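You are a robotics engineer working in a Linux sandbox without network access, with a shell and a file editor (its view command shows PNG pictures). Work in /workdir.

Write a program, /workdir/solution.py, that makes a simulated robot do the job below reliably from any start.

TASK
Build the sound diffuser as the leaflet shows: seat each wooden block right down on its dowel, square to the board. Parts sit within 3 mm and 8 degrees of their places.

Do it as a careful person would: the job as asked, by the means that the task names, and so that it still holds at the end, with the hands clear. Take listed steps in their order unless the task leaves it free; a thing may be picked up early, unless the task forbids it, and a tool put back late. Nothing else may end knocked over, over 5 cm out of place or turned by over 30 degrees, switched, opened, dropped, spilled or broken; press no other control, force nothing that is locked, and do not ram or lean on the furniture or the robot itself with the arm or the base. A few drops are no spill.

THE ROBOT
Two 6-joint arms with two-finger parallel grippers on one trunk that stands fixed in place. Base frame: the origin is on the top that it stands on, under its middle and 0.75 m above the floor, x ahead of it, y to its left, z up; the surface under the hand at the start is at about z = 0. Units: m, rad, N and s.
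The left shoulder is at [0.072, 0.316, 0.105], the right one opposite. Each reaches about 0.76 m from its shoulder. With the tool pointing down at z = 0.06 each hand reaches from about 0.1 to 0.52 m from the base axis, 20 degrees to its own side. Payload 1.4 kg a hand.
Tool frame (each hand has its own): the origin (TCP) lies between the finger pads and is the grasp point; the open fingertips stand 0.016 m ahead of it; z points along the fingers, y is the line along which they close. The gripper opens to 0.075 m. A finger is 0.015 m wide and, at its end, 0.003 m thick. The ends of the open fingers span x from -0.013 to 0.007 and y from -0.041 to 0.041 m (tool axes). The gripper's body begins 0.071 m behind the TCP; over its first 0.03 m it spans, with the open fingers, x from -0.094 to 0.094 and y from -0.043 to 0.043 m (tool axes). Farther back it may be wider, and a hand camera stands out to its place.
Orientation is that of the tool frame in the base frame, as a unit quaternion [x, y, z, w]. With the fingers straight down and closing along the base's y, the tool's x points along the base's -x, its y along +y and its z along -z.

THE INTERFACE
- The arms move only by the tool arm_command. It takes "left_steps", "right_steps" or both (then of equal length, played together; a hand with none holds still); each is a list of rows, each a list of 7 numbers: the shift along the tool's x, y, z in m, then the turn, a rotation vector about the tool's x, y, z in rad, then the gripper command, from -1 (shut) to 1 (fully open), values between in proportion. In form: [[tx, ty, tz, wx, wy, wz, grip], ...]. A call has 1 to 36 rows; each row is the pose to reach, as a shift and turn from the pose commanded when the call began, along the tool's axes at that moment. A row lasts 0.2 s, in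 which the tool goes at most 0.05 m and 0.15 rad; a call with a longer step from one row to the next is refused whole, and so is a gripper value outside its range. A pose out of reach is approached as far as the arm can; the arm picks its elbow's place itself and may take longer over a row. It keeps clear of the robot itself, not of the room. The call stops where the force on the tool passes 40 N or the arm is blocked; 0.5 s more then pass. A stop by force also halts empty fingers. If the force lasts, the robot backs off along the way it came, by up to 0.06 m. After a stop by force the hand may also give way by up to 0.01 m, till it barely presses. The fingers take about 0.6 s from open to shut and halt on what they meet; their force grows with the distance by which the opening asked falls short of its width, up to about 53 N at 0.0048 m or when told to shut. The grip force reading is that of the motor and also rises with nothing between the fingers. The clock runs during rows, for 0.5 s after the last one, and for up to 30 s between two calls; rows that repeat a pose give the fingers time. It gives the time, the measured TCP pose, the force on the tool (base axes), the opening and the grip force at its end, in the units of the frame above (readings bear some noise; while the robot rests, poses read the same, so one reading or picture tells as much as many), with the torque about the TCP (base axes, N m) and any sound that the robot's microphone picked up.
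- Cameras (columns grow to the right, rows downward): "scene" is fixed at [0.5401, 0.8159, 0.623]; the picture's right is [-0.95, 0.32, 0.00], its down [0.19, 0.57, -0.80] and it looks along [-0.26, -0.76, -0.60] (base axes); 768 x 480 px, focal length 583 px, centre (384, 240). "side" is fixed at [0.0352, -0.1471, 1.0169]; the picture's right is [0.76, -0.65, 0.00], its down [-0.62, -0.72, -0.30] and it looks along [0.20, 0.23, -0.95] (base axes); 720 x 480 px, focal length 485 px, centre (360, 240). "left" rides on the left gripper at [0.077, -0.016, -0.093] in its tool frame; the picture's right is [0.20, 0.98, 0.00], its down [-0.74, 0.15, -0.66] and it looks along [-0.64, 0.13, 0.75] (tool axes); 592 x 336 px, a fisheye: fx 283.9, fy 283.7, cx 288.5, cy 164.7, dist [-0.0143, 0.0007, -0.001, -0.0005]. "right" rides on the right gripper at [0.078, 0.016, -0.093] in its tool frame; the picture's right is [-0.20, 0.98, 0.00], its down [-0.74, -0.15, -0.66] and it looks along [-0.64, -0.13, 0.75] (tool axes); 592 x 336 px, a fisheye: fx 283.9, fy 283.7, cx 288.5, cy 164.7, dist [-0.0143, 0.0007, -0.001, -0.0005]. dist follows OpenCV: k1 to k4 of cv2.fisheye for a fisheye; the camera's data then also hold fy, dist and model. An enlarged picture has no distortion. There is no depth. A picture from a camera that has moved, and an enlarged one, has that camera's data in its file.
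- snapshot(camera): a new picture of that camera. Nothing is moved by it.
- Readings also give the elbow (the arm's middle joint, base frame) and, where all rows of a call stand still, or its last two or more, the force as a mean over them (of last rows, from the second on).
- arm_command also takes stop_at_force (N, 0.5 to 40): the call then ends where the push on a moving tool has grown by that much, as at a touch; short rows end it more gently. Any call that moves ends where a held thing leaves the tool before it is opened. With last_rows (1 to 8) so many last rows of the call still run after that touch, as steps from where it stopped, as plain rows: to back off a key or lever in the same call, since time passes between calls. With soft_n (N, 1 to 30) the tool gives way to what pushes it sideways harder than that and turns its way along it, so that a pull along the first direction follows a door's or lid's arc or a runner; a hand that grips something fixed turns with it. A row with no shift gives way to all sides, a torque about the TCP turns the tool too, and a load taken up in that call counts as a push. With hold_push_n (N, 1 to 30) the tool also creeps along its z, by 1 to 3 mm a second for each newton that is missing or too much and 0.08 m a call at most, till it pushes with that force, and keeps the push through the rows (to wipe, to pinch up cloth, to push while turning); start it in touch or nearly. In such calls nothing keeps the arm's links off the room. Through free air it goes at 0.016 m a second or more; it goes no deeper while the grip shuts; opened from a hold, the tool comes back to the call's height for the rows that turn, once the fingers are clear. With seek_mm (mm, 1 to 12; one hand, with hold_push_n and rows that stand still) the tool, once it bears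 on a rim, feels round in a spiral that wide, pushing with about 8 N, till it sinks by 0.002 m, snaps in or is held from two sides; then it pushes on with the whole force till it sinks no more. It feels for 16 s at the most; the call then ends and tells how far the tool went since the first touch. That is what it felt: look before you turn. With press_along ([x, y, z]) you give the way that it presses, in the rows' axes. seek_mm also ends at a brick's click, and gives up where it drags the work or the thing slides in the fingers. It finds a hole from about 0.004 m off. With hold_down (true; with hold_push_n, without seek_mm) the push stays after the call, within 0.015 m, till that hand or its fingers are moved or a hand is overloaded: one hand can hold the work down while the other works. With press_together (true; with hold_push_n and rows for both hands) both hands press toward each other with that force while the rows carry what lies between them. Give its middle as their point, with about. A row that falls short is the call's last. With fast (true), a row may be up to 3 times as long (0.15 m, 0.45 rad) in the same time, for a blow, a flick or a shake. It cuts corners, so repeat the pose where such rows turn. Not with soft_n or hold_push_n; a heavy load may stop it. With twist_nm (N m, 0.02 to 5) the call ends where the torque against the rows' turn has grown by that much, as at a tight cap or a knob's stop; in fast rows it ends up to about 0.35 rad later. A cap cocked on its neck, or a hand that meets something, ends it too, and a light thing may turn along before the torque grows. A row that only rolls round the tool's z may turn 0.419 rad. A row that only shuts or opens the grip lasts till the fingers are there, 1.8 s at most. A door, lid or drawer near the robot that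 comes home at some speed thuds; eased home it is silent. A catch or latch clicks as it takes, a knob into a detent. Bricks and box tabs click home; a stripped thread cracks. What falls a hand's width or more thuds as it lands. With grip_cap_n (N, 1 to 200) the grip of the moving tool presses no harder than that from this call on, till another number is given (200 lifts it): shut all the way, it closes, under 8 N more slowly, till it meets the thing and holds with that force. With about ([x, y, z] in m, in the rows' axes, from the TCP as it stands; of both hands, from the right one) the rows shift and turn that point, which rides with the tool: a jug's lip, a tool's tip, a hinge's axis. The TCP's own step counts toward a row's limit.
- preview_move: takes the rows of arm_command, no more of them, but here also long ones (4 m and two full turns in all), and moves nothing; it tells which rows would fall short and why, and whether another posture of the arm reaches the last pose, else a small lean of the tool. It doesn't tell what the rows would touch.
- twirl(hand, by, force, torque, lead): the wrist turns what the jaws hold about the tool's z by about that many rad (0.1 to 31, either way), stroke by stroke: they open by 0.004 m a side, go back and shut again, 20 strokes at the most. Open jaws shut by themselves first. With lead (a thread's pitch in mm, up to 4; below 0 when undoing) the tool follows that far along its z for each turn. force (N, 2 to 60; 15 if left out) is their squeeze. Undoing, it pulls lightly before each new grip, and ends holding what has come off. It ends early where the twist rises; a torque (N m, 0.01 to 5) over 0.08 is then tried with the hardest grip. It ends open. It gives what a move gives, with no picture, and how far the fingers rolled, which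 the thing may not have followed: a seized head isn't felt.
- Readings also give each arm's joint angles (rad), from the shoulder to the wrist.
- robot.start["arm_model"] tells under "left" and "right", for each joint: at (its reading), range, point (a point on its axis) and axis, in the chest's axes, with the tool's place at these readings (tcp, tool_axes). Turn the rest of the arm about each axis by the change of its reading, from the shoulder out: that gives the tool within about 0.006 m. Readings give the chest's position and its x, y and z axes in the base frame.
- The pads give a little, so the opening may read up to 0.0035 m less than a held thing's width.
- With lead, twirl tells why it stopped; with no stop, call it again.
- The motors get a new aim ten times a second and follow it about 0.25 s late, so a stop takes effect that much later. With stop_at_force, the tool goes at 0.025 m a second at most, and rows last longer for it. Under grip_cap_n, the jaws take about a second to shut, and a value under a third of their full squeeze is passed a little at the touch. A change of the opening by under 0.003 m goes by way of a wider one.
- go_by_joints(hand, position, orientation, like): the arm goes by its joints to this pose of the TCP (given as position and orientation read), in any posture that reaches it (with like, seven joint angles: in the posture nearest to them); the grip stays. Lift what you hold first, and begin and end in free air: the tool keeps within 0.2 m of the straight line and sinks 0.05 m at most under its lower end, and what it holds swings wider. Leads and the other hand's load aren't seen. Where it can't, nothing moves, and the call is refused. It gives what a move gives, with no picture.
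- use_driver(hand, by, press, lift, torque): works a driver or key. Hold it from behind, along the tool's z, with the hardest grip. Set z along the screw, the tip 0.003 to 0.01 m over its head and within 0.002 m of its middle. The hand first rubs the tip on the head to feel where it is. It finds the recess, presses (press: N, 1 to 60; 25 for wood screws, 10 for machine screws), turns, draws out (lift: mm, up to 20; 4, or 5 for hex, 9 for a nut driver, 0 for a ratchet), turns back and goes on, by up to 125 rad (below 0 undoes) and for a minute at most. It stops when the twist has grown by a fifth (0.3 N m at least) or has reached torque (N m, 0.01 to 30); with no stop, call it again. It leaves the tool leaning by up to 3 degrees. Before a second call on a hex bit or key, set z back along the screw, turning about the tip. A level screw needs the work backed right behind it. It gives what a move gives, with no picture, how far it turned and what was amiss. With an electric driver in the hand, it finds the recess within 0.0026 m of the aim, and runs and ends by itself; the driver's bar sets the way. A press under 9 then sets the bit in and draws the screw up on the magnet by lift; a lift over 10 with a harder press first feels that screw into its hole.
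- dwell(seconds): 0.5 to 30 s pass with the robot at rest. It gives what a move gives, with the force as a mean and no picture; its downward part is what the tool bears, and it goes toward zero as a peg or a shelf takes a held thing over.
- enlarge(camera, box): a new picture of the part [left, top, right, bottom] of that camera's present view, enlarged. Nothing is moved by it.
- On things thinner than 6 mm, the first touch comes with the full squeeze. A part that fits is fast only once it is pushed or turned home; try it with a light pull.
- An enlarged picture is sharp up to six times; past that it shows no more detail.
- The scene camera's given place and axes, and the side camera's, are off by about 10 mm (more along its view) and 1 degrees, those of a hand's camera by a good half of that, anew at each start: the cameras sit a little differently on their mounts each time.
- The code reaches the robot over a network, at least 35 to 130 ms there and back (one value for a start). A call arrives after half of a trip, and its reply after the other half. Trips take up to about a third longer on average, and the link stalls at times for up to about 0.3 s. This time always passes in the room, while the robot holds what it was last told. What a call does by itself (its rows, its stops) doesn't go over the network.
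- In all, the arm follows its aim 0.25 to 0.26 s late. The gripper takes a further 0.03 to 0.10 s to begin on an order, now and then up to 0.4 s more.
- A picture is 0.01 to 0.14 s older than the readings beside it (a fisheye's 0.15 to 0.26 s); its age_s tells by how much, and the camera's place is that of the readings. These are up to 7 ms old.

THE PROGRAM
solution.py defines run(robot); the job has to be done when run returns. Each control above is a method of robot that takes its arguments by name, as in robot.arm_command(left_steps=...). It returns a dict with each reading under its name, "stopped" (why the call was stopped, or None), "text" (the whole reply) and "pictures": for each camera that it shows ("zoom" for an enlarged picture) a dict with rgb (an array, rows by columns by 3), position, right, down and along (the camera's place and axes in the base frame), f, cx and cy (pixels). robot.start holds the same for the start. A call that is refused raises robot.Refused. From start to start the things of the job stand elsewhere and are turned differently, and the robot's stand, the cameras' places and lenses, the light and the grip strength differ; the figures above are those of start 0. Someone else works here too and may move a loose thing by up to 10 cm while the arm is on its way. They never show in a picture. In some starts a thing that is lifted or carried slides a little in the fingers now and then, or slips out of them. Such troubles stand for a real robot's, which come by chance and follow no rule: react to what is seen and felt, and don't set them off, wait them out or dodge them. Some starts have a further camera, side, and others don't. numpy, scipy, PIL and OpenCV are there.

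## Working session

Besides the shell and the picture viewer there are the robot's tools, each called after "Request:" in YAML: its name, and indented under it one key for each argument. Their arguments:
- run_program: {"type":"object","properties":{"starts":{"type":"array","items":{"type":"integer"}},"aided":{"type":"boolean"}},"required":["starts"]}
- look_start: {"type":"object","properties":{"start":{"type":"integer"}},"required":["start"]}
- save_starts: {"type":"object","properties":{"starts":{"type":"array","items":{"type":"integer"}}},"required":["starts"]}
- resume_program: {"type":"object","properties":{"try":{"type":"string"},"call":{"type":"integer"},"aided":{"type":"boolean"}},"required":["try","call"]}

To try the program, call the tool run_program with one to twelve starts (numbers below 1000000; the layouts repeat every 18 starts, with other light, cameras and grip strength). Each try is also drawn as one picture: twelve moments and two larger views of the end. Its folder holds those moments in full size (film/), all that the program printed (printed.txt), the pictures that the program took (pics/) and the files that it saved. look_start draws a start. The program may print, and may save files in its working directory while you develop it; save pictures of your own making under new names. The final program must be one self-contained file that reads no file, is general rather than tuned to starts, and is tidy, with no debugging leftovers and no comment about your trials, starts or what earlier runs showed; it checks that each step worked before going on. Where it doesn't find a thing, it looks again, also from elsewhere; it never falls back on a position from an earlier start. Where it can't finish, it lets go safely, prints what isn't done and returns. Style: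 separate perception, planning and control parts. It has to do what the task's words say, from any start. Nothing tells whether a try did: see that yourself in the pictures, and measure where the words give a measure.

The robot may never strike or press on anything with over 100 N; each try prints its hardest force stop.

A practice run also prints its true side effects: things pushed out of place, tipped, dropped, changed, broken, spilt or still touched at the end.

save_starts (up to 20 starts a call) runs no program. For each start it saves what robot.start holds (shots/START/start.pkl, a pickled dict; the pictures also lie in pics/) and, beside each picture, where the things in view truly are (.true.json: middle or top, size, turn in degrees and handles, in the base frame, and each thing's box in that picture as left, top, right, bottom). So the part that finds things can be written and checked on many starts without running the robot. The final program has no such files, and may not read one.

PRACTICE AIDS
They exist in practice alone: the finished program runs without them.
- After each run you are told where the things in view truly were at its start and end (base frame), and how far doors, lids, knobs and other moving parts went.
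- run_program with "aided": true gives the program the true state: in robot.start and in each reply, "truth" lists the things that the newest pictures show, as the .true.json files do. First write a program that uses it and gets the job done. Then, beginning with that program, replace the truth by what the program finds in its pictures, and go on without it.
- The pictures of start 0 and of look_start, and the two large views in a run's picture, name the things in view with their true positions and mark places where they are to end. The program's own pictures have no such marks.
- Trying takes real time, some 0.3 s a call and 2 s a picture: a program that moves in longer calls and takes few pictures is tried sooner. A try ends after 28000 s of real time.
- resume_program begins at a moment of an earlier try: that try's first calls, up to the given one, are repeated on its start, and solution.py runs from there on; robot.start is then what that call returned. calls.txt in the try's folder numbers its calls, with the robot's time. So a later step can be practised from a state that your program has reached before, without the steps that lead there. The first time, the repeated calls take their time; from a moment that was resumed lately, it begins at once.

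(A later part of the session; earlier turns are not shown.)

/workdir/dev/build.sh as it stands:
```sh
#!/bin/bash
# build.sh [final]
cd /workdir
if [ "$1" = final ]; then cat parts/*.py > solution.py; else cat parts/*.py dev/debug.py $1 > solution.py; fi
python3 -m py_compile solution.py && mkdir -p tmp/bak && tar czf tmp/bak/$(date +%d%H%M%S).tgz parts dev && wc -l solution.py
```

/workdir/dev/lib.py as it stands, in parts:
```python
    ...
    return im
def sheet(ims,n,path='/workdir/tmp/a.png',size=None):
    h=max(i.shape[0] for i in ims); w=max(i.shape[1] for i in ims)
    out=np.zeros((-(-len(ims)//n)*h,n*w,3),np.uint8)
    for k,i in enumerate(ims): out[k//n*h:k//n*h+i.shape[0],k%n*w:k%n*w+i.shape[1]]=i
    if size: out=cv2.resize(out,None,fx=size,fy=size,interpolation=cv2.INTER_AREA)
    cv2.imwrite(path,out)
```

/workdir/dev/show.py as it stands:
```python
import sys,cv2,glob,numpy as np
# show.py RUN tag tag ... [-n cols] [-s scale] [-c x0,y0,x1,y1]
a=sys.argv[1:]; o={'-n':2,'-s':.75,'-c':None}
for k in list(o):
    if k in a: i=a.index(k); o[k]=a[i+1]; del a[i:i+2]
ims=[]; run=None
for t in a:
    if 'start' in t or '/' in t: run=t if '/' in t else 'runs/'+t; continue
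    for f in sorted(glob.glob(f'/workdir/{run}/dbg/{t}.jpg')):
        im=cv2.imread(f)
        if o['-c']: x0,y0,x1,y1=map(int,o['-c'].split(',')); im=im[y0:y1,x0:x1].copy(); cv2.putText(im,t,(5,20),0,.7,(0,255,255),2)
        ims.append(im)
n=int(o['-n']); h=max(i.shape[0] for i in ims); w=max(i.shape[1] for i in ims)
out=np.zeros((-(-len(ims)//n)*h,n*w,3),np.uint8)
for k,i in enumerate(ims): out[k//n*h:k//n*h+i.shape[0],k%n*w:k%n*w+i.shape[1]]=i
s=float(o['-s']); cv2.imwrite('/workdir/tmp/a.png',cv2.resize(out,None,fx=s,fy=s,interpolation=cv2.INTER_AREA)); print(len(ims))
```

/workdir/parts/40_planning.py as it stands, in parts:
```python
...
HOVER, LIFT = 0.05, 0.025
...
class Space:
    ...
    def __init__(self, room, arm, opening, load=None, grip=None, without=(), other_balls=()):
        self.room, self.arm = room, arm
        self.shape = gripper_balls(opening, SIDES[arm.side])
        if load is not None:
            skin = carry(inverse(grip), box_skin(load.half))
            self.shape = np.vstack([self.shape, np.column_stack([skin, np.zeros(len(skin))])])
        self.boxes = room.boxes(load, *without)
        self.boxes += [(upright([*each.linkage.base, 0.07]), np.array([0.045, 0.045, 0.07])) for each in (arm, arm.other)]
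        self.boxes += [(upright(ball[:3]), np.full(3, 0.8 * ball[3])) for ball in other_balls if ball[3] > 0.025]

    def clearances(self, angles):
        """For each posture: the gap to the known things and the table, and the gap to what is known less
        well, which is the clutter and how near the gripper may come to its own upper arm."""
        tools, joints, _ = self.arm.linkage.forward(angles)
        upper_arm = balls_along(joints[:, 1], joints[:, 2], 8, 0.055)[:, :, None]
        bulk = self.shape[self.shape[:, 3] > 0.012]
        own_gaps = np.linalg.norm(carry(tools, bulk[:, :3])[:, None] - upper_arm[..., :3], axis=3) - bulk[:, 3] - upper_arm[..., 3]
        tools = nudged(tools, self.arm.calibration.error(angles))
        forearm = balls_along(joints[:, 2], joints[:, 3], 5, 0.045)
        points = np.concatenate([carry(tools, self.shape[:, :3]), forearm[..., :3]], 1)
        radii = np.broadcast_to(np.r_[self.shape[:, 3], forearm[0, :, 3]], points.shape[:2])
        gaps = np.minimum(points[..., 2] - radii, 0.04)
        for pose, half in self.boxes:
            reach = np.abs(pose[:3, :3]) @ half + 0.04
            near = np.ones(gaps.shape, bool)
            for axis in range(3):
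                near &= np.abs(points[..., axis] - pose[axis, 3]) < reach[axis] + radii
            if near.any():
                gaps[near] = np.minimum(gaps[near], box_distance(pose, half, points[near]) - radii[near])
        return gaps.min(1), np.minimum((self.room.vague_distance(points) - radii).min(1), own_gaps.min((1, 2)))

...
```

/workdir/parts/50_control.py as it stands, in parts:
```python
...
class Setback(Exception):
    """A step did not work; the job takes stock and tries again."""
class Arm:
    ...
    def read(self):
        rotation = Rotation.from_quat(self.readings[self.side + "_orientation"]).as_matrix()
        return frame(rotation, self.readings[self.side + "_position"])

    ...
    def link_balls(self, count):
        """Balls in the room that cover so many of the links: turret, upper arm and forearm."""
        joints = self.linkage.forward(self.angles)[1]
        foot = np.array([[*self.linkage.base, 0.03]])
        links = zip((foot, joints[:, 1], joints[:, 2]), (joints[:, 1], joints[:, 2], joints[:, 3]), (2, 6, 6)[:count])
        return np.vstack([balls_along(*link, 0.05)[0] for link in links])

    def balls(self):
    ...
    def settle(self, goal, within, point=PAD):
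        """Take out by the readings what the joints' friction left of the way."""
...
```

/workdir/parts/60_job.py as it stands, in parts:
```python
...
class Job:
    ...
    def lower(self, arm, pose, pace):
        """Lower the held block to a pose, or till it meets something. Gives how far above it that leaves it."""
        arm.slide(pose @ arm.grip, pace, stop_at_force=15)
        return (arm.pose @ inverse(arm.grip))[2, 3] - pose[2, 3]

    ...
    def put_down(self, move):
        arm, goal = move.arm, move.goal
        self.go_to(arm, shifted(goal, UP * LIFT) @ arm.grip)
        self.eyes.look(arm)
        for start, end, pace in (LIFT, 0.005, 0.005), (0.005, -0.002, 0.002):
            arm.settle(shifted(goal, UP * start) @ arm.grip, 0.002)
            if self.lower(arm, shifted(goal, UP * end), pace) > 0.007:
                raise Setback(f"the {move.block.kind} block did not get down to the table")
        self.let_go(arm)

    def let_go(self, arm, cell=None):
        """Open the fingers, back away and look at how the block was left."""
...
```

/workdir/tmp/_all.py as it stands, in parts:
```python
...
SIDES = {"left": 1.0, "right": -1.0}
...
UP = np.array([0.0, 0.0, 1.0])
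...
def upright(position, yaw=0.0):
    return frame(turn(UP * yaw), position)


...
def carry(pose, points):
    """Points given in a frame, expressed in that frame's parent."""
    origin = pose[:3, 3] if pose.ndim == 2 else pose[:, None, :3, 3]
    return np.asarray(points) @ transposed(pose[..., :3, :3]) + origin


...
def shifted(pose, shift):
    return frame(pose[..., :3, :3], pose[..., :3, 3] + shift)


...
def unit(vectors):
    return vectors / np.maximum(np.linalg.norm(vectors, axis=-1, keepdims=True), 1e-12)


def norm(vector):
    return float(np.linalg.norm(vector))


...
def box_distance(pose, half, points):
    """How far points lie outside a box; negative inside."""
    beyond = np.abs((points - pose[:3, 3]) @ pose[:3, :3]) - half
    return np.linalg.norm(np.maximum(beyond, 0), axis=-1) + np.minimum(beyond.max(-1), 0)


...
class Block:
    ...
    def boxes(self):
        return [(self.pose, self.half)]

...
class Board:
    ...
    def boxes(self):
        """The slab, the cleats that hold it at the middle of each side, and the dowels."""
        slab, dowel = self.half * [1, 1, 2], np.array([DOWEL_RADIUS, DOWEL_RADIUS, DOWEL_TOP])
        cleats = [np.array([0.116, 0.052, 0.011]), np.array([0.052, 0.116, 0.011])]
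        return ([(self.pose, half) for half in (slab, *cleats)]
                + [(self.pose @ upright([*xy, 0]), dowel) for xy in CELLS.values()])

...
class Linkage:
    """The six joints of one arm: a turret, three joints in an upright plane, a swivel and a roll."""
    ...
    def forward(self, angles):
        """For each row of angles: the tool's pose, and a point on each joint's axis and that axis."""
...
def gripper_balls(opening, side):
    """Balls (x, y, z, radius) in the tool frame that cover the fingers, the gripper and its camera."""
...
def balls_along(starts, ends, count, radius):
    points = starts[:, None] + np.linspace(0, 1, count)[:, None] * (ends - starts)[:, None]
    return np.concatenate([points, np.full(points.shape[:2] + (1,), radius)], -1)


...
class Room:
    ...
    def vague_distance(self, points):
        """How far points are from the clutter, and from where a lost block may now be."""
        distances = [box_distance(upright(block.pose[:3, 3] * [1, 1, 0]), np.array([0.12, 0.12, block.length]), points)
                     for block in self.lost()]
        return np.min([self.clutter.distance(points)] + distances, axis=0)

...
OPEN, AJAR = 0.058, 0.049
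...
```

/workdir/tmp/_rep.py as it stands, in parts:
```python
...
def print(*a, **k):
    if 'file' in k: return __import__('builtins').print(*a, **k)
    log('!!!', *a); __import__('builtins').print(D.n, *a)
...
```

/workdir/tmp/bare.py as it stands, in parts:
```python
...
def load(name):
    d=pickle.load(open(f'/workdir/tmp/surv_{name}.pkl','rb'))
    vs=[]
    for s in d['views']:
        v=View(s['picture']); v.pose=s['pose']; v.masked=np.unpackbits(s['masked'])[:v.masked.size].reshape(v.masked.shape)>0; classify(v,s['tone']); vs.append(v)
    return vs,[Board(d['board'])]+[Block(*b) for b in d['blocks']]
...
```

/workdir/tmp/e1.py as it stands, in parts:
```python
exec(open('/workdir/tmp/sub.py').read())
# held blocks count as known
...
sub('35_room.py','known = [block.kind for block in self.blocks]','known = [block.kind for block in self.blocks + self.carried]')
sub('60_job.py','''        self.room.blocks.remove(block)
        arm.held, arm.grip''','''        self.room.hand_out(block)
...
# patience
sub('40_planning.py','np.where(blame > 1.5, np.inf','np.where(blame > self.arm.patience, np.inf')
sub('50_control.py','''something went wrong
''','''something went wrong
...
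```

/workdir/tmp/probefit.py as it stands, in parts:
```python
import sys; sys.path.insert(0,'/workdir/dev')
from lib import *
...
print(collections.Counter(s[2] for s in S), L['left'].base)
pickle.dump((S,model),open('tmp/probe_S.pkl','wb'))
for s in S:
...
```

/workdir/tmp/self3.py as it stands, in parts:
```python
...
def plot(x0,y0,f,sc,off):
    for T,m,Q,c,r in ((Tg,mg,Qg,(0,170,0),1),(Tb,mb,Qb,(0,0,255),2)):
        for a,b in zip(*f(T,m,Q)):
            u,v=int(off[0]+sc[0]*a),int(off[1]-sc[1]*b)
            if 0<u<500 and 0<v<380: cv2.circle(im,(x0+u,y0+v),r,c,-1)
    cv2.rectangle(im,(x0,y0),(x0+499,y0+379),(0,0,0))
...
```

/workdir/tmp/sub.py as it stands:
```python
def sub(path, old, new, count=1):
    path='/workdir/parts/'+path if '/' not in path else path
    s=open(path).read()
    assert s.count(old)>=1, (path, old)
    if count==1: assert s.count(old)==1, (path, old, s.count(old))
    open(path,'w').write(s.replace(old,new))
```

```bash
cd /workdir && cat > tmp/probefit2.py <<'E'
import sys; sys.path.insert(0,'/workdir/dev')
from lib import *
S,model=pickle.load(open('tmp/probe_S.pkl','rb'))
L={s:Linkage(model[s],upright([0,0,.105])) for s in SIDES}
F=[];Y=[];own=[]
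for side in SIDES:
    T=[s for s in S if s[0]==side]; A=np.array([s[4] for s in T]); l=L[side]
    tools,j,_=l.forward(A); wr=tools[:,:3,3]+tools[:,:3,:3]@l.wrist
    g=gripper_balls(OPEN,SIDES[side]); P=carry(tools,g[:,:3])
    f={}
    f['wrist_sh']=np.linalg.norm(wr-j[:,1],axis=1)
    f['wrist_out']=np.linalg.norm(wr[:,:2]-l.base,axis=1); f['wrist_z']=wr[:,2]
    for nm,b in (('own',l.base),('oth',l.base*[1,-1])):
        f[nm+'_col']=(box_distance(upright([*b,.07]),np.array([.0,.0,.07]),P)-g[:,3]).min(1)
        f[nm+'_box']=(box_distance(upright([*b,.07]),np.array([.045,.045,.07]),P)-g[:,3]).min(1)
    f['sh']=(np.linalg.norm(P-j[:,1][:,None],axis=2)-g[:,3]).min(1)
    ua=balls_along(j[:,1],j[:,2],8,.055)[:,:,None]; bulk=g[g[:,3]>.012]
    f['upper']=(np.linalg.norm(carry(tools,bulk[:,:3])[:,None]-ua[...,:3],axis=3)-bulk[:,3]-ua[...,3]).min((1,2))
    F.append(np.column_stack(list(f.values()))); Y+= [s[2] is not None for s in T]; own+=[s[1][1,3]*SIDES[side]>0 for s in T]
F=np.vstack(F);Y=np.array(Y);own=np.array(own);names=list(f)
print(names)
for k,n in enumerate(names):
    for nm,m in (('own',own),('oth',~own)):
        b=F[Y&m,k]; th=np.percentile(b,[0,50,80,95,100]); print(n,nm,th,[(int((F[~Y&m,k]<t).sum())) for t in th])
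import matplotlib; matplotlib.use('Agg'); import matplotlib.pyplot as p
fig,ax=p.subplots(1,3,figsize=(18,6))
for a,(x,y,m) in zip(ax,[('wrist_out','wrist_z',own),('sh','own_box',own),('oth_col','oth_box',~own)]):
    x=F[:,names.index(x)];y=F[:,names.index(y)]; a.plot(x[~Y&m],y[~Y&m],'.',ms=2);a.plot(x[Y&m],y[Y&m],'r.')
ax[1].set_xlim(0,.15);ax[1].set_ylim(0,.1);ax[2].set_xlim(0,.15);ax[2].set_ylim(0,.1);ax[0].set_xlim(0,.25)
p.savefig('tmp/a.png',dpi=80)
E
python3 tmp/probefit2.py
```

```text
['wrist_sh', 'wrist_out', 'wrist_z', 'own_col', 'own_box', 'oth_col', 'oth_box', 'sh', 'upper']
wrist_sh own [0.124 0.179 0.202 0.213 0.229] [4, 985, 2788, 4031, 5986]
wrist_sh oth [0.391 0.438 0.444 0.468 0.471] [1988, 4515, 4773, 5725, 5842]
wrist_out own [0.094 0.151 0.182 0.213 0.238] [43, 1980, 5037, 8434, 10389]
wrist_out oth [0.398 0.429 0.454 0.476 0.478] [2726, 4367, 5404, 6035, 6076]
wrist_z own [0.152 0.214 0.238 0.259 0.301] [20, 2418, 5448, 8360, 12846]
wrist_z oth [0.173 0.212 0.216 0.243 0.265] [60, 1128, 1350, 3173, 4535]
own_col own [0.025 0.067 0.078 0.095 0.15 ] [0, 576, 1496, 3478, 10290]
own_col oth [0.305 0.367 0.395 0.402 0.409] [2347, 5102, 5909, 6108, 6190]
own_box own [0.004 0.017 0.027 0.044 0.103] [22, 568, 1427, 3299, 10929]
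own_box oth [0.259 0.322 0.346 0.35  0.352] [2739, 5438, 6056, 6123, 6162]
oth_col own [0.326 0.532 0.655 0.674 0.706] [1063, 7679, 10853, 11495, 12899]
oth_col oth [0.08  0.092 0.11  0.113 0.113] [76, 187, 597, 692, 694]
oth_box own [0.28  0.475 0.605 0.625 0.66 ] [1257, 7639, 10882, 11562, 13012]
oth_box oth [0.022 0.043 0.052 0.066 0.068] [75, 324, 516, 898, 945]
sh own [0.043 0.059 0.066 0.083 0.131] [2, 478, 943, 2723, 9036]
sh oth [0.286 0.352 0.375 0.384 0.389] [2197, 5201, 5877, 6098, 6180]
upper own [-0.036 -0.001  0.008  0.024  0.076] [0, 548, 1210, 3200, 10476]
upper oth [0.139 0.171 0.191 0.193 0.194] [1053, 4842, 6407, 6460, 6469]Traceback (most recent call last):
  File "/workdir/tmp/probefit2.py", line 25, in <module>
    import matplotlib; matplotlib.use('Agg'); import matplotlib.pyplot as p
    ^^^^^^^^^^^^^^^^^
ModuleNotFoundError: No module named 'matplotlib'
```

```bash
cd /workdir && awk -F'[][ ]' '$2>=495 && $2<=545' runs/014_start31/log.txt | cut -c1-200; python3 dev/show.py 014_start31 '51[0-9]' '52[0-9]' '53[0-4]' -n 3 -s 0.5
```

```text
[496 1055s] look l ok moved [-0.2 -0.2  0.2  0.   0.1 -0.1]  
[496 1055s] === TAKE left medium [125.3 106.9  20. ] [ 29.9  48.9 -31.4] tilt 60 FALLEN z [0.51, 0.86, 0.0] goal z [0.0, 0.0, 1.0] to [220. 270.] strain 0.3 heading -120
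[501 1072s] look l ok moved [-0.3 -0.7 -0.1  0.1  0.1  0.1]  
[503 1074s] look l ok moved [ 0.6  0.4 -0.2 -0.   0.   0.1]  
[505 1076s] look l ok moved [-0.   0.4 -0.   0.1 -0.1  0. ]  
[507 1078s]    load True 54 0.94 change [-0.1  0.2  0.  -0.  -0.   0.1] vs plan [-0.6  0.2  1.2 -0.2 -0.1 -0.2]
[507 1078s] look l ok moved [-0.1  0.1 -0.   0.  -0.   0. ] medium [126. 106.  20.] [ 29.4  49.2 -30.8] 
[512 1089s]    load True 54 1.00 change [-0.  -0.1 -0.1 -0.   0.   0.2] vs plan [-0.7  0.1  1.1 -0.3 -0.1  0.1]
[512 1089s] look l ok moved [ 0.4 -1.5  0.2 -0.5 -0.1 -0. ] medium [219.1 270.4  24. ] [  0.1   0.1 -30.6] 
[514 1093s]    cmd l 6 [-6.  -0.5  3.6  0.   0.1  0. ] {'stop_at_force': 15} F [0.  1.1 0.9] w 39.1 stopped in row 5 (left hand): the force on the tool changed by as much as was asked; the commanded p
[514 1093s] !!! the medium block did not get down to the table
[516 1095s]    load True 54 1.00 change [ 0. -0.  0.  0. -0. -0.] vs plan [-0.6  0.1  1.1 -0.3 -0.1  0.1]
[516 1095s] look l ok moved [ 0.1  0.3 -0.1 -0.  -0.   0.1] medium [221.4 270.2  28.5] [ -0.4  -0.8 -31.5] 
[519 1106s]    truth medium wooden block [326. 304. 257.] yaw -180.0 tilt 96
[520 1111s]    truth medium wooden block [263. 254. 134.] yaw 94.0 tilt 36
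[521 1116s]    truth medium wooden block [263. 256.  54.] yaw 119.0 tilt 1
[522 1116s]    load True 54 1.00 change [ 0.   0.1 -0.   0.   0.  -0. ] vs plan [-0.6  0.2  1.1 -0.2 -0.1  0. ]
[522 1116s] look l ok moved [ 0.1  1.   0.5  0.5 -0.1  0. ] medium [259.7 249.8  26.4] [-0.  -0.4 29.3] 
[524 1120s]    cmd l 6 [-5.5  0.4  4.1  0.4  0.4  0.1] {'stop_at_force': 15} F [-0.6 -0.1  1.6] w 39.1 stopped in row 5 (left hand): the force on the tool changed by as much as was asked; the commande
[524 1120s] !!! the medium block did not get down to the table
[526 1122s]    load True 54 1.00 change [-0.   0.1  0.   0.1 -0.  -0. ] vs plan [-0.6  0.3  1.1 -0.2 -0.1  0. ]
[526 1122s] look l ok moved [-0.  -0.5  0.   0.   0.  -0.1] medium [260.5 250.3  29.5] [-0.4  0.6 29.6] 
[528 1127s]    truth medium wooden block [282. 380. 155.] yaw 160.0 tilt 2
[529 1130s]    truth medium wooden block [266. 434.  52.] yaw 179.0 tilt 1
[530 1130s]    load True 54 1.00 change [-0.  -0.3 -0.  -0.1  0.   0.1] vs plan [-0.7 -0.1  1.1 -0.3 -0.1  0.1]
[530 1130s] look l ok moved [ 0.1  0.  -0.6 -0.4  0.2  0.2] medium [260.2 429.8  25.2] [ 0.2  0.1 -1.2] 
[532 1134s]    cmd l 6 [-6.  -0.3  2.7 -0.1  0.2 -0.1] {'stop_at_force': 15} F [-1.5  2.2 -0.3] w 39.1 stopped in row 4 (left hand): the force on the tool changed by as much as was asked; the commande
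[536 1138s] look l ok moved [ 0.1  0.2  0.4  0.1 -0.1 -0.1]  
[536 1138s] === TAKE left medium [260.7 429.9  -0. ] [-0.  -0.  -0.8] tilt 18  to (2, 0) strain 0.0 heading 1
[541 1151s] look l ok moved [-0.8  0.4 -0.3 -0.  -0.  -0. ]  
[543 1154s] look l ok moved [-0.1  0.1 -0.1  0.  -0.1  0. ]  
[545 1156s] look l ok moved [ 0.  -0.2  0.1  0.   0.  -0. ]  
5
```

View /workdir/tmp/a.png

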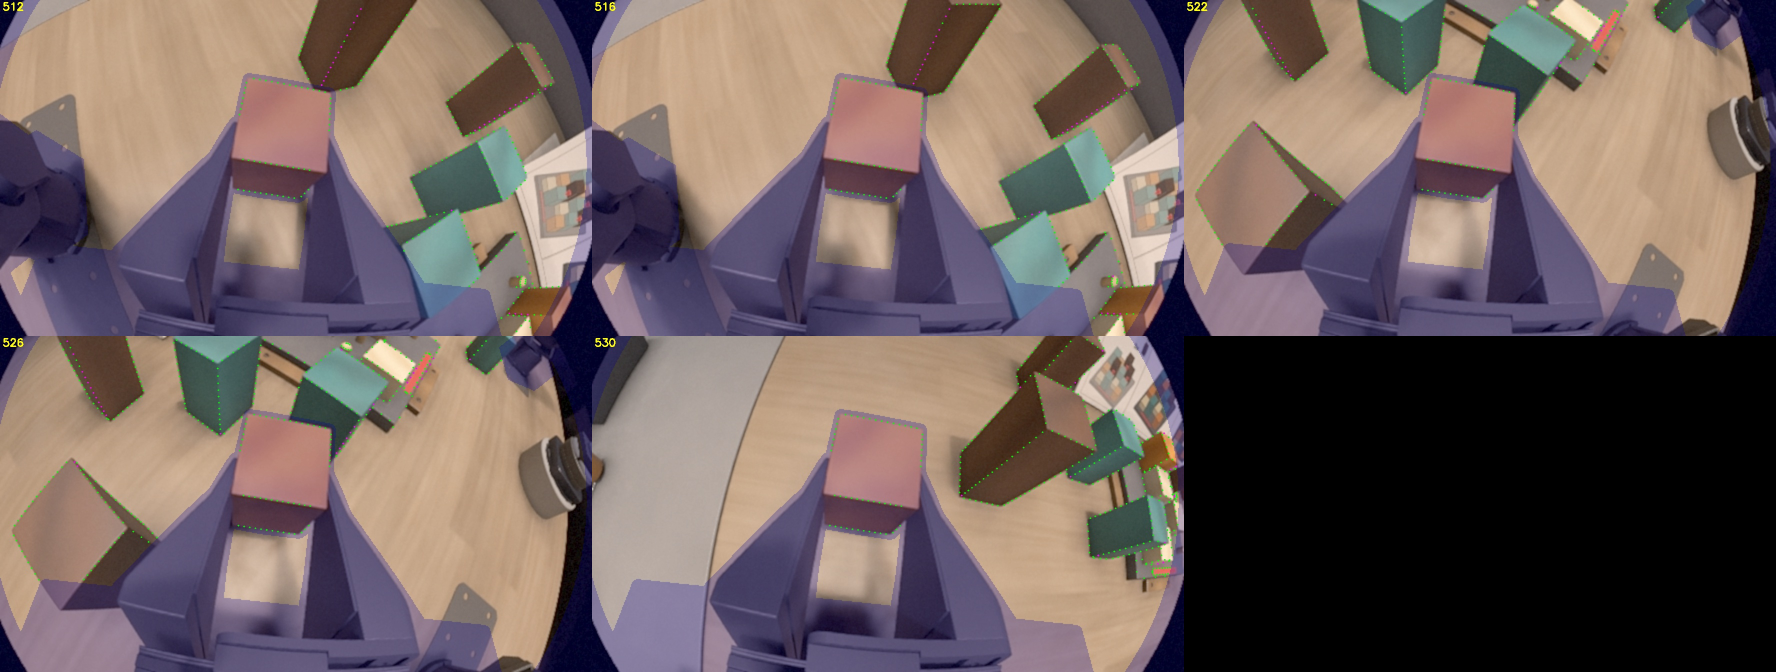

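```bash
cd /workdir && cat > tmp/e2.py <<'E'
exec(open('/workdir/tmp/sub.py').read())
sub('60_job.py','''        for start, end, pace in (LIFT, 0.005, 0.005), (0.005, -0.002, 0.002):
            arm.settle(shifted(goal, UP * start) @ arm.grip, 0.002)
            if self.lower(arm, shifted(goal, UP * end), pace) > 0.007:
                raise Setback(f"the {move.block.kind} block did not get down to the table")
        self.let_go(arm)
''','''        for start, end, pace in (LIFT, 0.005, 0.005), (0.005, -0.002, 0.002):
            arm.settle(shifted(goal, UP * start) @ arm.grip, 0.002)
            if all(self.lower(arm, shifted(goal, UP * end), pace) > 0.006 for _ in range(2)):
                raise Setback(f"the {move.block.kind} block did not get down to the table")
        self.let_go(arm)
''')
sub('50_control.py','''        joints = self.linkage.forward(self.angles)[1]
        foot = np.array([[*self.linkage.base, 0.03]])
        links = zip((foot, joints[:, 1], joints[:, 2]), (joints[:, 1], joints[:, 2], joints[:, 3]), (2, 6, 6)[:count])
        return np.vstack([balls_along(*link, 0.05)[0] for link in links])
''','''        _, joints, axes = self.linkage.forward(self.angles)
        foot, shoulder, elbow, wrist = np.array([[*self.linkage.base, 0.03]]), joints[:, 1], joints[:, 2], joints[:, 3]
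        crook = elbow + 0.055 * unit(np.cross(wrist - elbow, axes[:, 2]))
        links = (foot, shoulder, 2), (shoulder, elbow, 6), (crook, wrist, 6)
        return np.vstack([balls_along(*link, 0.05)[0] for link in links[:count]])
''')
sub('40_planning.py','''        self.boxes = room.boxes(load, *without)
        self.boxes += [(upright([*each.linkage.base, 0.07]), np.array([0.045, 0.045, 0.07])) for each in (arm, arm.other)]
''','''        self.turrets = [(upright([*each.linkage.base, 0.07]), np.array([0.045, 0.045, 0.07])) for each in (arm, arm.other)]
        self.boxes = room.boxes(*without) + self.turrets
''')
sub('40_planning.py','''which is the clutter and how near the gripper may come to its own upper arm."""''','''which is the clutter and how near the robot lets the gripper come to its upper arm and the turrets."""''')
sub('40_planning.py','joints[:, 2], 8, 0.055)','joints[:, 2], 8, 0.063)')
sub('40_planning.py','''        return gaps.min(1), np.minimum((self.room.vague_distance(points) - radii).min(1), own_gaps.min((1, 2)))''','''        vague = np.min([self.room.vague_distance(points)] + [box_distance(*box, points) - 0.02 for box in self.turrets], axis=0)
        return gaps.min(1), np.minimum((vague - radii).min(1), own_gaps.min((1, 2)))''')
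E
python3 tmp/e2.py && cat tmp/plan.py && grep -n "Space(" parts/*.py
```

```text
import sys; sys.path.insert(0,'/workdir/dev')
from lib import *
class R: pass
def setpose(arm,tool):
    arm.readings[arm.side+'_position']=tool[:3,3]; arm.readings[arm.side+'_orientation']=Rotation.from_matrix(tool[:3,:3]).as_quat()
for n in map(int,sys.argv[1:]):
    r=R(); r.start=pickle.load(open(f'/workdir/shots/{n}/start.pkl','rb'))
    t0=time.time(); job=Job(r); room=job.room
    room.board,room.blocks=truth_of(n); room.clutter.free[:]=True
    yb=room.board.pose[1,3]; xb=room.board.pose[0,3]
    P=room.clutter.places
    for x,y,rad,h in ((.08,-.375,.03,.065),(.04,-.465,.03,.07),(-.09,-.465,.015,.03),(.03,-.58,.07,.13)):
        room.clutter.free[(np.hypot(P[...,0]-xb-x,P[...,1]-yb-y)<rad)&(P[...,2]<h)]=False
    room.clutter.free[(P[...,0]>xb+.15)&(P[...,1]<yb+.15)&(P[...,2]<.15)]=False
    room.clutter.settle(room.bodies())
    def park(arm):
        h=.9*SIDES[arm.side]; setpose(arm,pointing([*arm.linkage.base+.2*np.array([np.cos(h),np.sin(h)]),.25],h,.6)); arm.readings[arm.side+'_grip_width']=OPEN; arm.asked_opening=OPEN
    for a in job.arms: park(a)
    out=[]; worst=1
    for kind in LENGTHS:
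        for _ in range(12):
            if not room.loose(kind): break
            m=job.chooser.next_move(kind)
            if m is None: out.append('NONE'); break
            a=m.arm; park(a.other); b=m.block
            def route(tool):
                global worst
                sp=job.space(a); q=next(sp.routes(a.angles,a.linkage.solve(tool)),None); setpose(a,tool)
                if q is None: return 'X'
                qs=np.vstack([s+np.outer(np.linspace(0,1,20),e-s) for s,e in zip(q,q[1:])]); g=sp.clearances(qs)[0].min(); worst=min(worst,g)
                return str(len(q)-1)
            r1=route(backed(b.pose@m.grip,HOVER)); setpose(a,shifted(b.pose@m.grip,UP*LIFT))
            room.blocks.remove(b); a.held,a.grip=b,m.grip; a.readings[a.side+'_grip_width']=.04; a.asked_opening=0
            r2=route(shifted(m.goal,way_in(room,b,m.cell)[0] if m.cell else UP*LIFT)@m.grip)
            b.pose,b.cell=m.goal,m.cell; room.blocks.append(b); a.held=None; setpose(a,backed(b.pose@m.grip,.7*HOVER)); a.readings[a.side+'_grip_width']=AJAR; a.asked_opening=OPEN
            out.append(f"{a.side[0]}{np.degrees(np.arccos(-m.grip[2,2]))*np.sign(-m.grip[2,0]):.0f}{'' if m.cell else 'R'}:{m.strain:.1f}/{r1}{r2}")
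    print(n,len(room.seated()),f'{time.time()-t0:.0f}s gap {worst*1000:.0f}',' '.join(out),len(job.arms[0].lookouts),flush=True)
parts/40_planning.py:161:    gap, clutter_gap = Space(room, arm, OPEN).clearances(arm.lookouts)
parts/45_choosing.py:63:        space = Space(self.room, arm, OPEN, without=without)
parts/45_choosing.py:78:        return Space(self.room, arm, AJAR, without=(block,)).strain(np.array(stops), wanted=0.009).max(0) + TILT_STRAINS
parts/60_job.py:159:        return Space(self.room, arm, max(arm.opening, arm.asked_opening), arm.held, arm.grip, (), arm.other.balls())
```

```bash
cd /workdir && export OMP_NUM_THREADS=1; (timeout 560 python3 tmp/plan.py 0 1 2 3 4 5 6 7 8 > tmp/p1.txt 2>&1 &) ; timeout 560 python3 tmp/plan.py 13 14 9 10 11 12 15 16 17 > tmp/p2.txt 2>&1; sleep 10; cat tmp/p1.txt tmp/p2.txt | cut -c1-250
```

```text
0 13 5s gap 13 l18:0.1/12 l18:0.1/22 l-20:4.5/23 l18:0.0/12 l18:0.0/23 r18:0.0/12 l18:0.1/12 l18:0.0/22 l18:0.0/23 l0:1.6/12 l26:0.1/13 l18:0.3/23 l18:0.0/23 171
1 13 4s gap 12 l18:0.1/13 r18:0.1/12 r10:0.6/11 l26:0.1/13 r18:0.0/12 r18:0.0/11 l18:0.1/12 r18:0.0/12 r18:0.0/11 l18:0.0/12 l41:1.1/12 r18:0.3/12 l26:0.1/12 171
2 13 4s gap 9 r18:0.1/12 r18:0.1/11 r18:0.1/11 r26:0.1/11 l18:0.0/13 r18:0.0/12 l18:0.1/12 r18:0.0/13 r18:0.0/11 l18:0.0/12 l41:1.1/22 r18:0.3/11 l26:0.1/12 170
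3 13 5s gap 12 l18:0.1/12 r18:0.1/11 r47:5.7/22 l18:0.1/12 l18:0.0/23 r18:0.0/12 l18:0.0/13 l18:0.0/13 r18:0.0/11 l18:0.0/13 l26:0.1/13 r26:0.5/11 l18:0.0/12 170
4 13 6s gap 12 r18:0.1/13 l10:0.1/11 l18R:0.0/23 l0:1.0/11 l18:0.0/12 l18:0.0/22 r18:0.0/12 l18:0.0/13 l18:0.0/13 l18:0.0/12 r18:0.0/12 l26:0.1/13 r26:0.5/11 l18:0.0/12 171
5 13 6s gap 12 l18:0.1/11 r18:0.1/12 l-20:5.2/12 l18:0.0/12 l26:0.1/23 r26:0.4/12 l18:0.0/13 l18:0.0/13 l18:0.0/13 r18:0.0/13 l26:0.1/13 r26:0.5/12 l18:0.0/12 170
6 13 5s gap 12 l10:0.1/13 r18:0.1/11 l18:0.1/12 l18:0.0/12 l18:0.0/13 r18:0.0/12 l18:0.0/13 l18:0.0/13 l18:0.0/13 r18:0.0/12 l26:0.1/12 r26:0.5/11 l18:0.0/12 170
7 13 6s gap 11 l18:0.1/12 l18:0.1/33 l0:0.6/23 l18:0.0/12 l18:0.0/22 l18:0.0/11 l18:0.1/13 l18:0.0/12 l18:0.0/23 l18:0.0/23 l26:0.1/13 l18:0.3/23 l18:0.0/13 171
8 13 5s gap 11 l18:0.1/12 l18:0.1/12 l-20:3.0/22 l26:0.5/22 l18:0.0/23 r26:0.1/12 l18:0.0/12 l18:0.0/15 r26:0.1/11 l18:0.0/13 l18:0.0/13 r34:1.0/11 l18:0.0/12 170
13 13 5s gap 9 l26:1.3/42 r18:0.1/12 l18:0.1/11 l18:0.0/12 l18:0.0/13 r18:0.0/12 l18:0.0/12 l18:0.0/13 r18:0.0/11 l18:0.0/13 l26:0.1/13 r18:0.3/11 l18:0.1/13 172
14 13 5s gap 10 l41:1.2/12 l18:0.1/21 r47:3.0/12 l18:0.0/12 l18:0.0/33 r18:0.0/11 l18:0.0/12 l18:0.6/13 r18:0.0/11 l18:0.0/13 l26:0.1/13 r26:0.5/11 l18:0.0/12 171
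9 13 5s gap 10 l18:0.1/22 l26:0.6/22 l18:0.1/11 l18:0.0/12 l18:0.0/11 r18:0.0/11 l18:0.0/13 l18:0.0/13 l18:0.0/12 l18:0.0/12 l26:0.8/13 r34:0.9/11 l18:0.0/12 171
10 13 5s gap 8 l10:0.4/12 r18:0.1/12 r41:1.2/11 l18:0.0/12 l18:0.0/23 r18:0.0/13 l18:0.0/12 l18:0.0/13 l18:0.0/13 r18:0.0/12 l34:0.5/13 r26:0.5/11 l18:0.0/12 171
11 13 5s gap 11 r47:3.8/12 r18:0.1/22 l18:0.1/11 l18:0.0/22 l0:1.7/13 r18:0.0/12 l18:0.0/13 l18:0.0/13 l18:0.0/23 r18:0.0/13 l26:0.1/13 r26:0.5/12 l18:0.0/12 171
12 13 5s gap 10 l18:0.1/22 r18:0.1/12 l-10:2.0/13 l18:0.0/12 l18:0.0/23 r26:0.1/12 l18:0.0/13 l18:0.0/13 r18:0.0/11 l18:0.0/13 l34:0.5/13 r26:0.5/12 l18:0.0/12 172
15 13 5s gap 11 r18:0.1/13 r18:0.1/22 l18:0.1/13 r18:0.0/12 l18:0.0/13 r18:0.0/13 r26:0.1/11 r10:0.1/12 r18:0.0/23 r18:0.0/12 r41:1.2/13 r18:0.3/21 l34:1.2/12 171
16 13 5s gap 11 r34:0.6/12 r18:0.1/23 l10:0.5/13 l26:0.1/13 l18:0.0/23 r18:0.0/12 l18:0.0/13 l18:0.0/13 l18:0.0/12 l18:0.0/13 l26:0.1/13 r26:0.5/12 l18:0.0/12 171
17 13 5s gap 10 l26:0.4/13 r18:0.1/12 r26:0.6/22 r26:0.1/22 r18:0.0/12 l18:0.0/13 l18:0.1/12 r18:0.0/13 r18:0.0/12 l10:0.1/13 l41:1.1/13 r18:0.3/11 l26:0.1/12 170
```

```bash
cd /workdir && dev/build.sh
```

```text
2345 solution.py
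```

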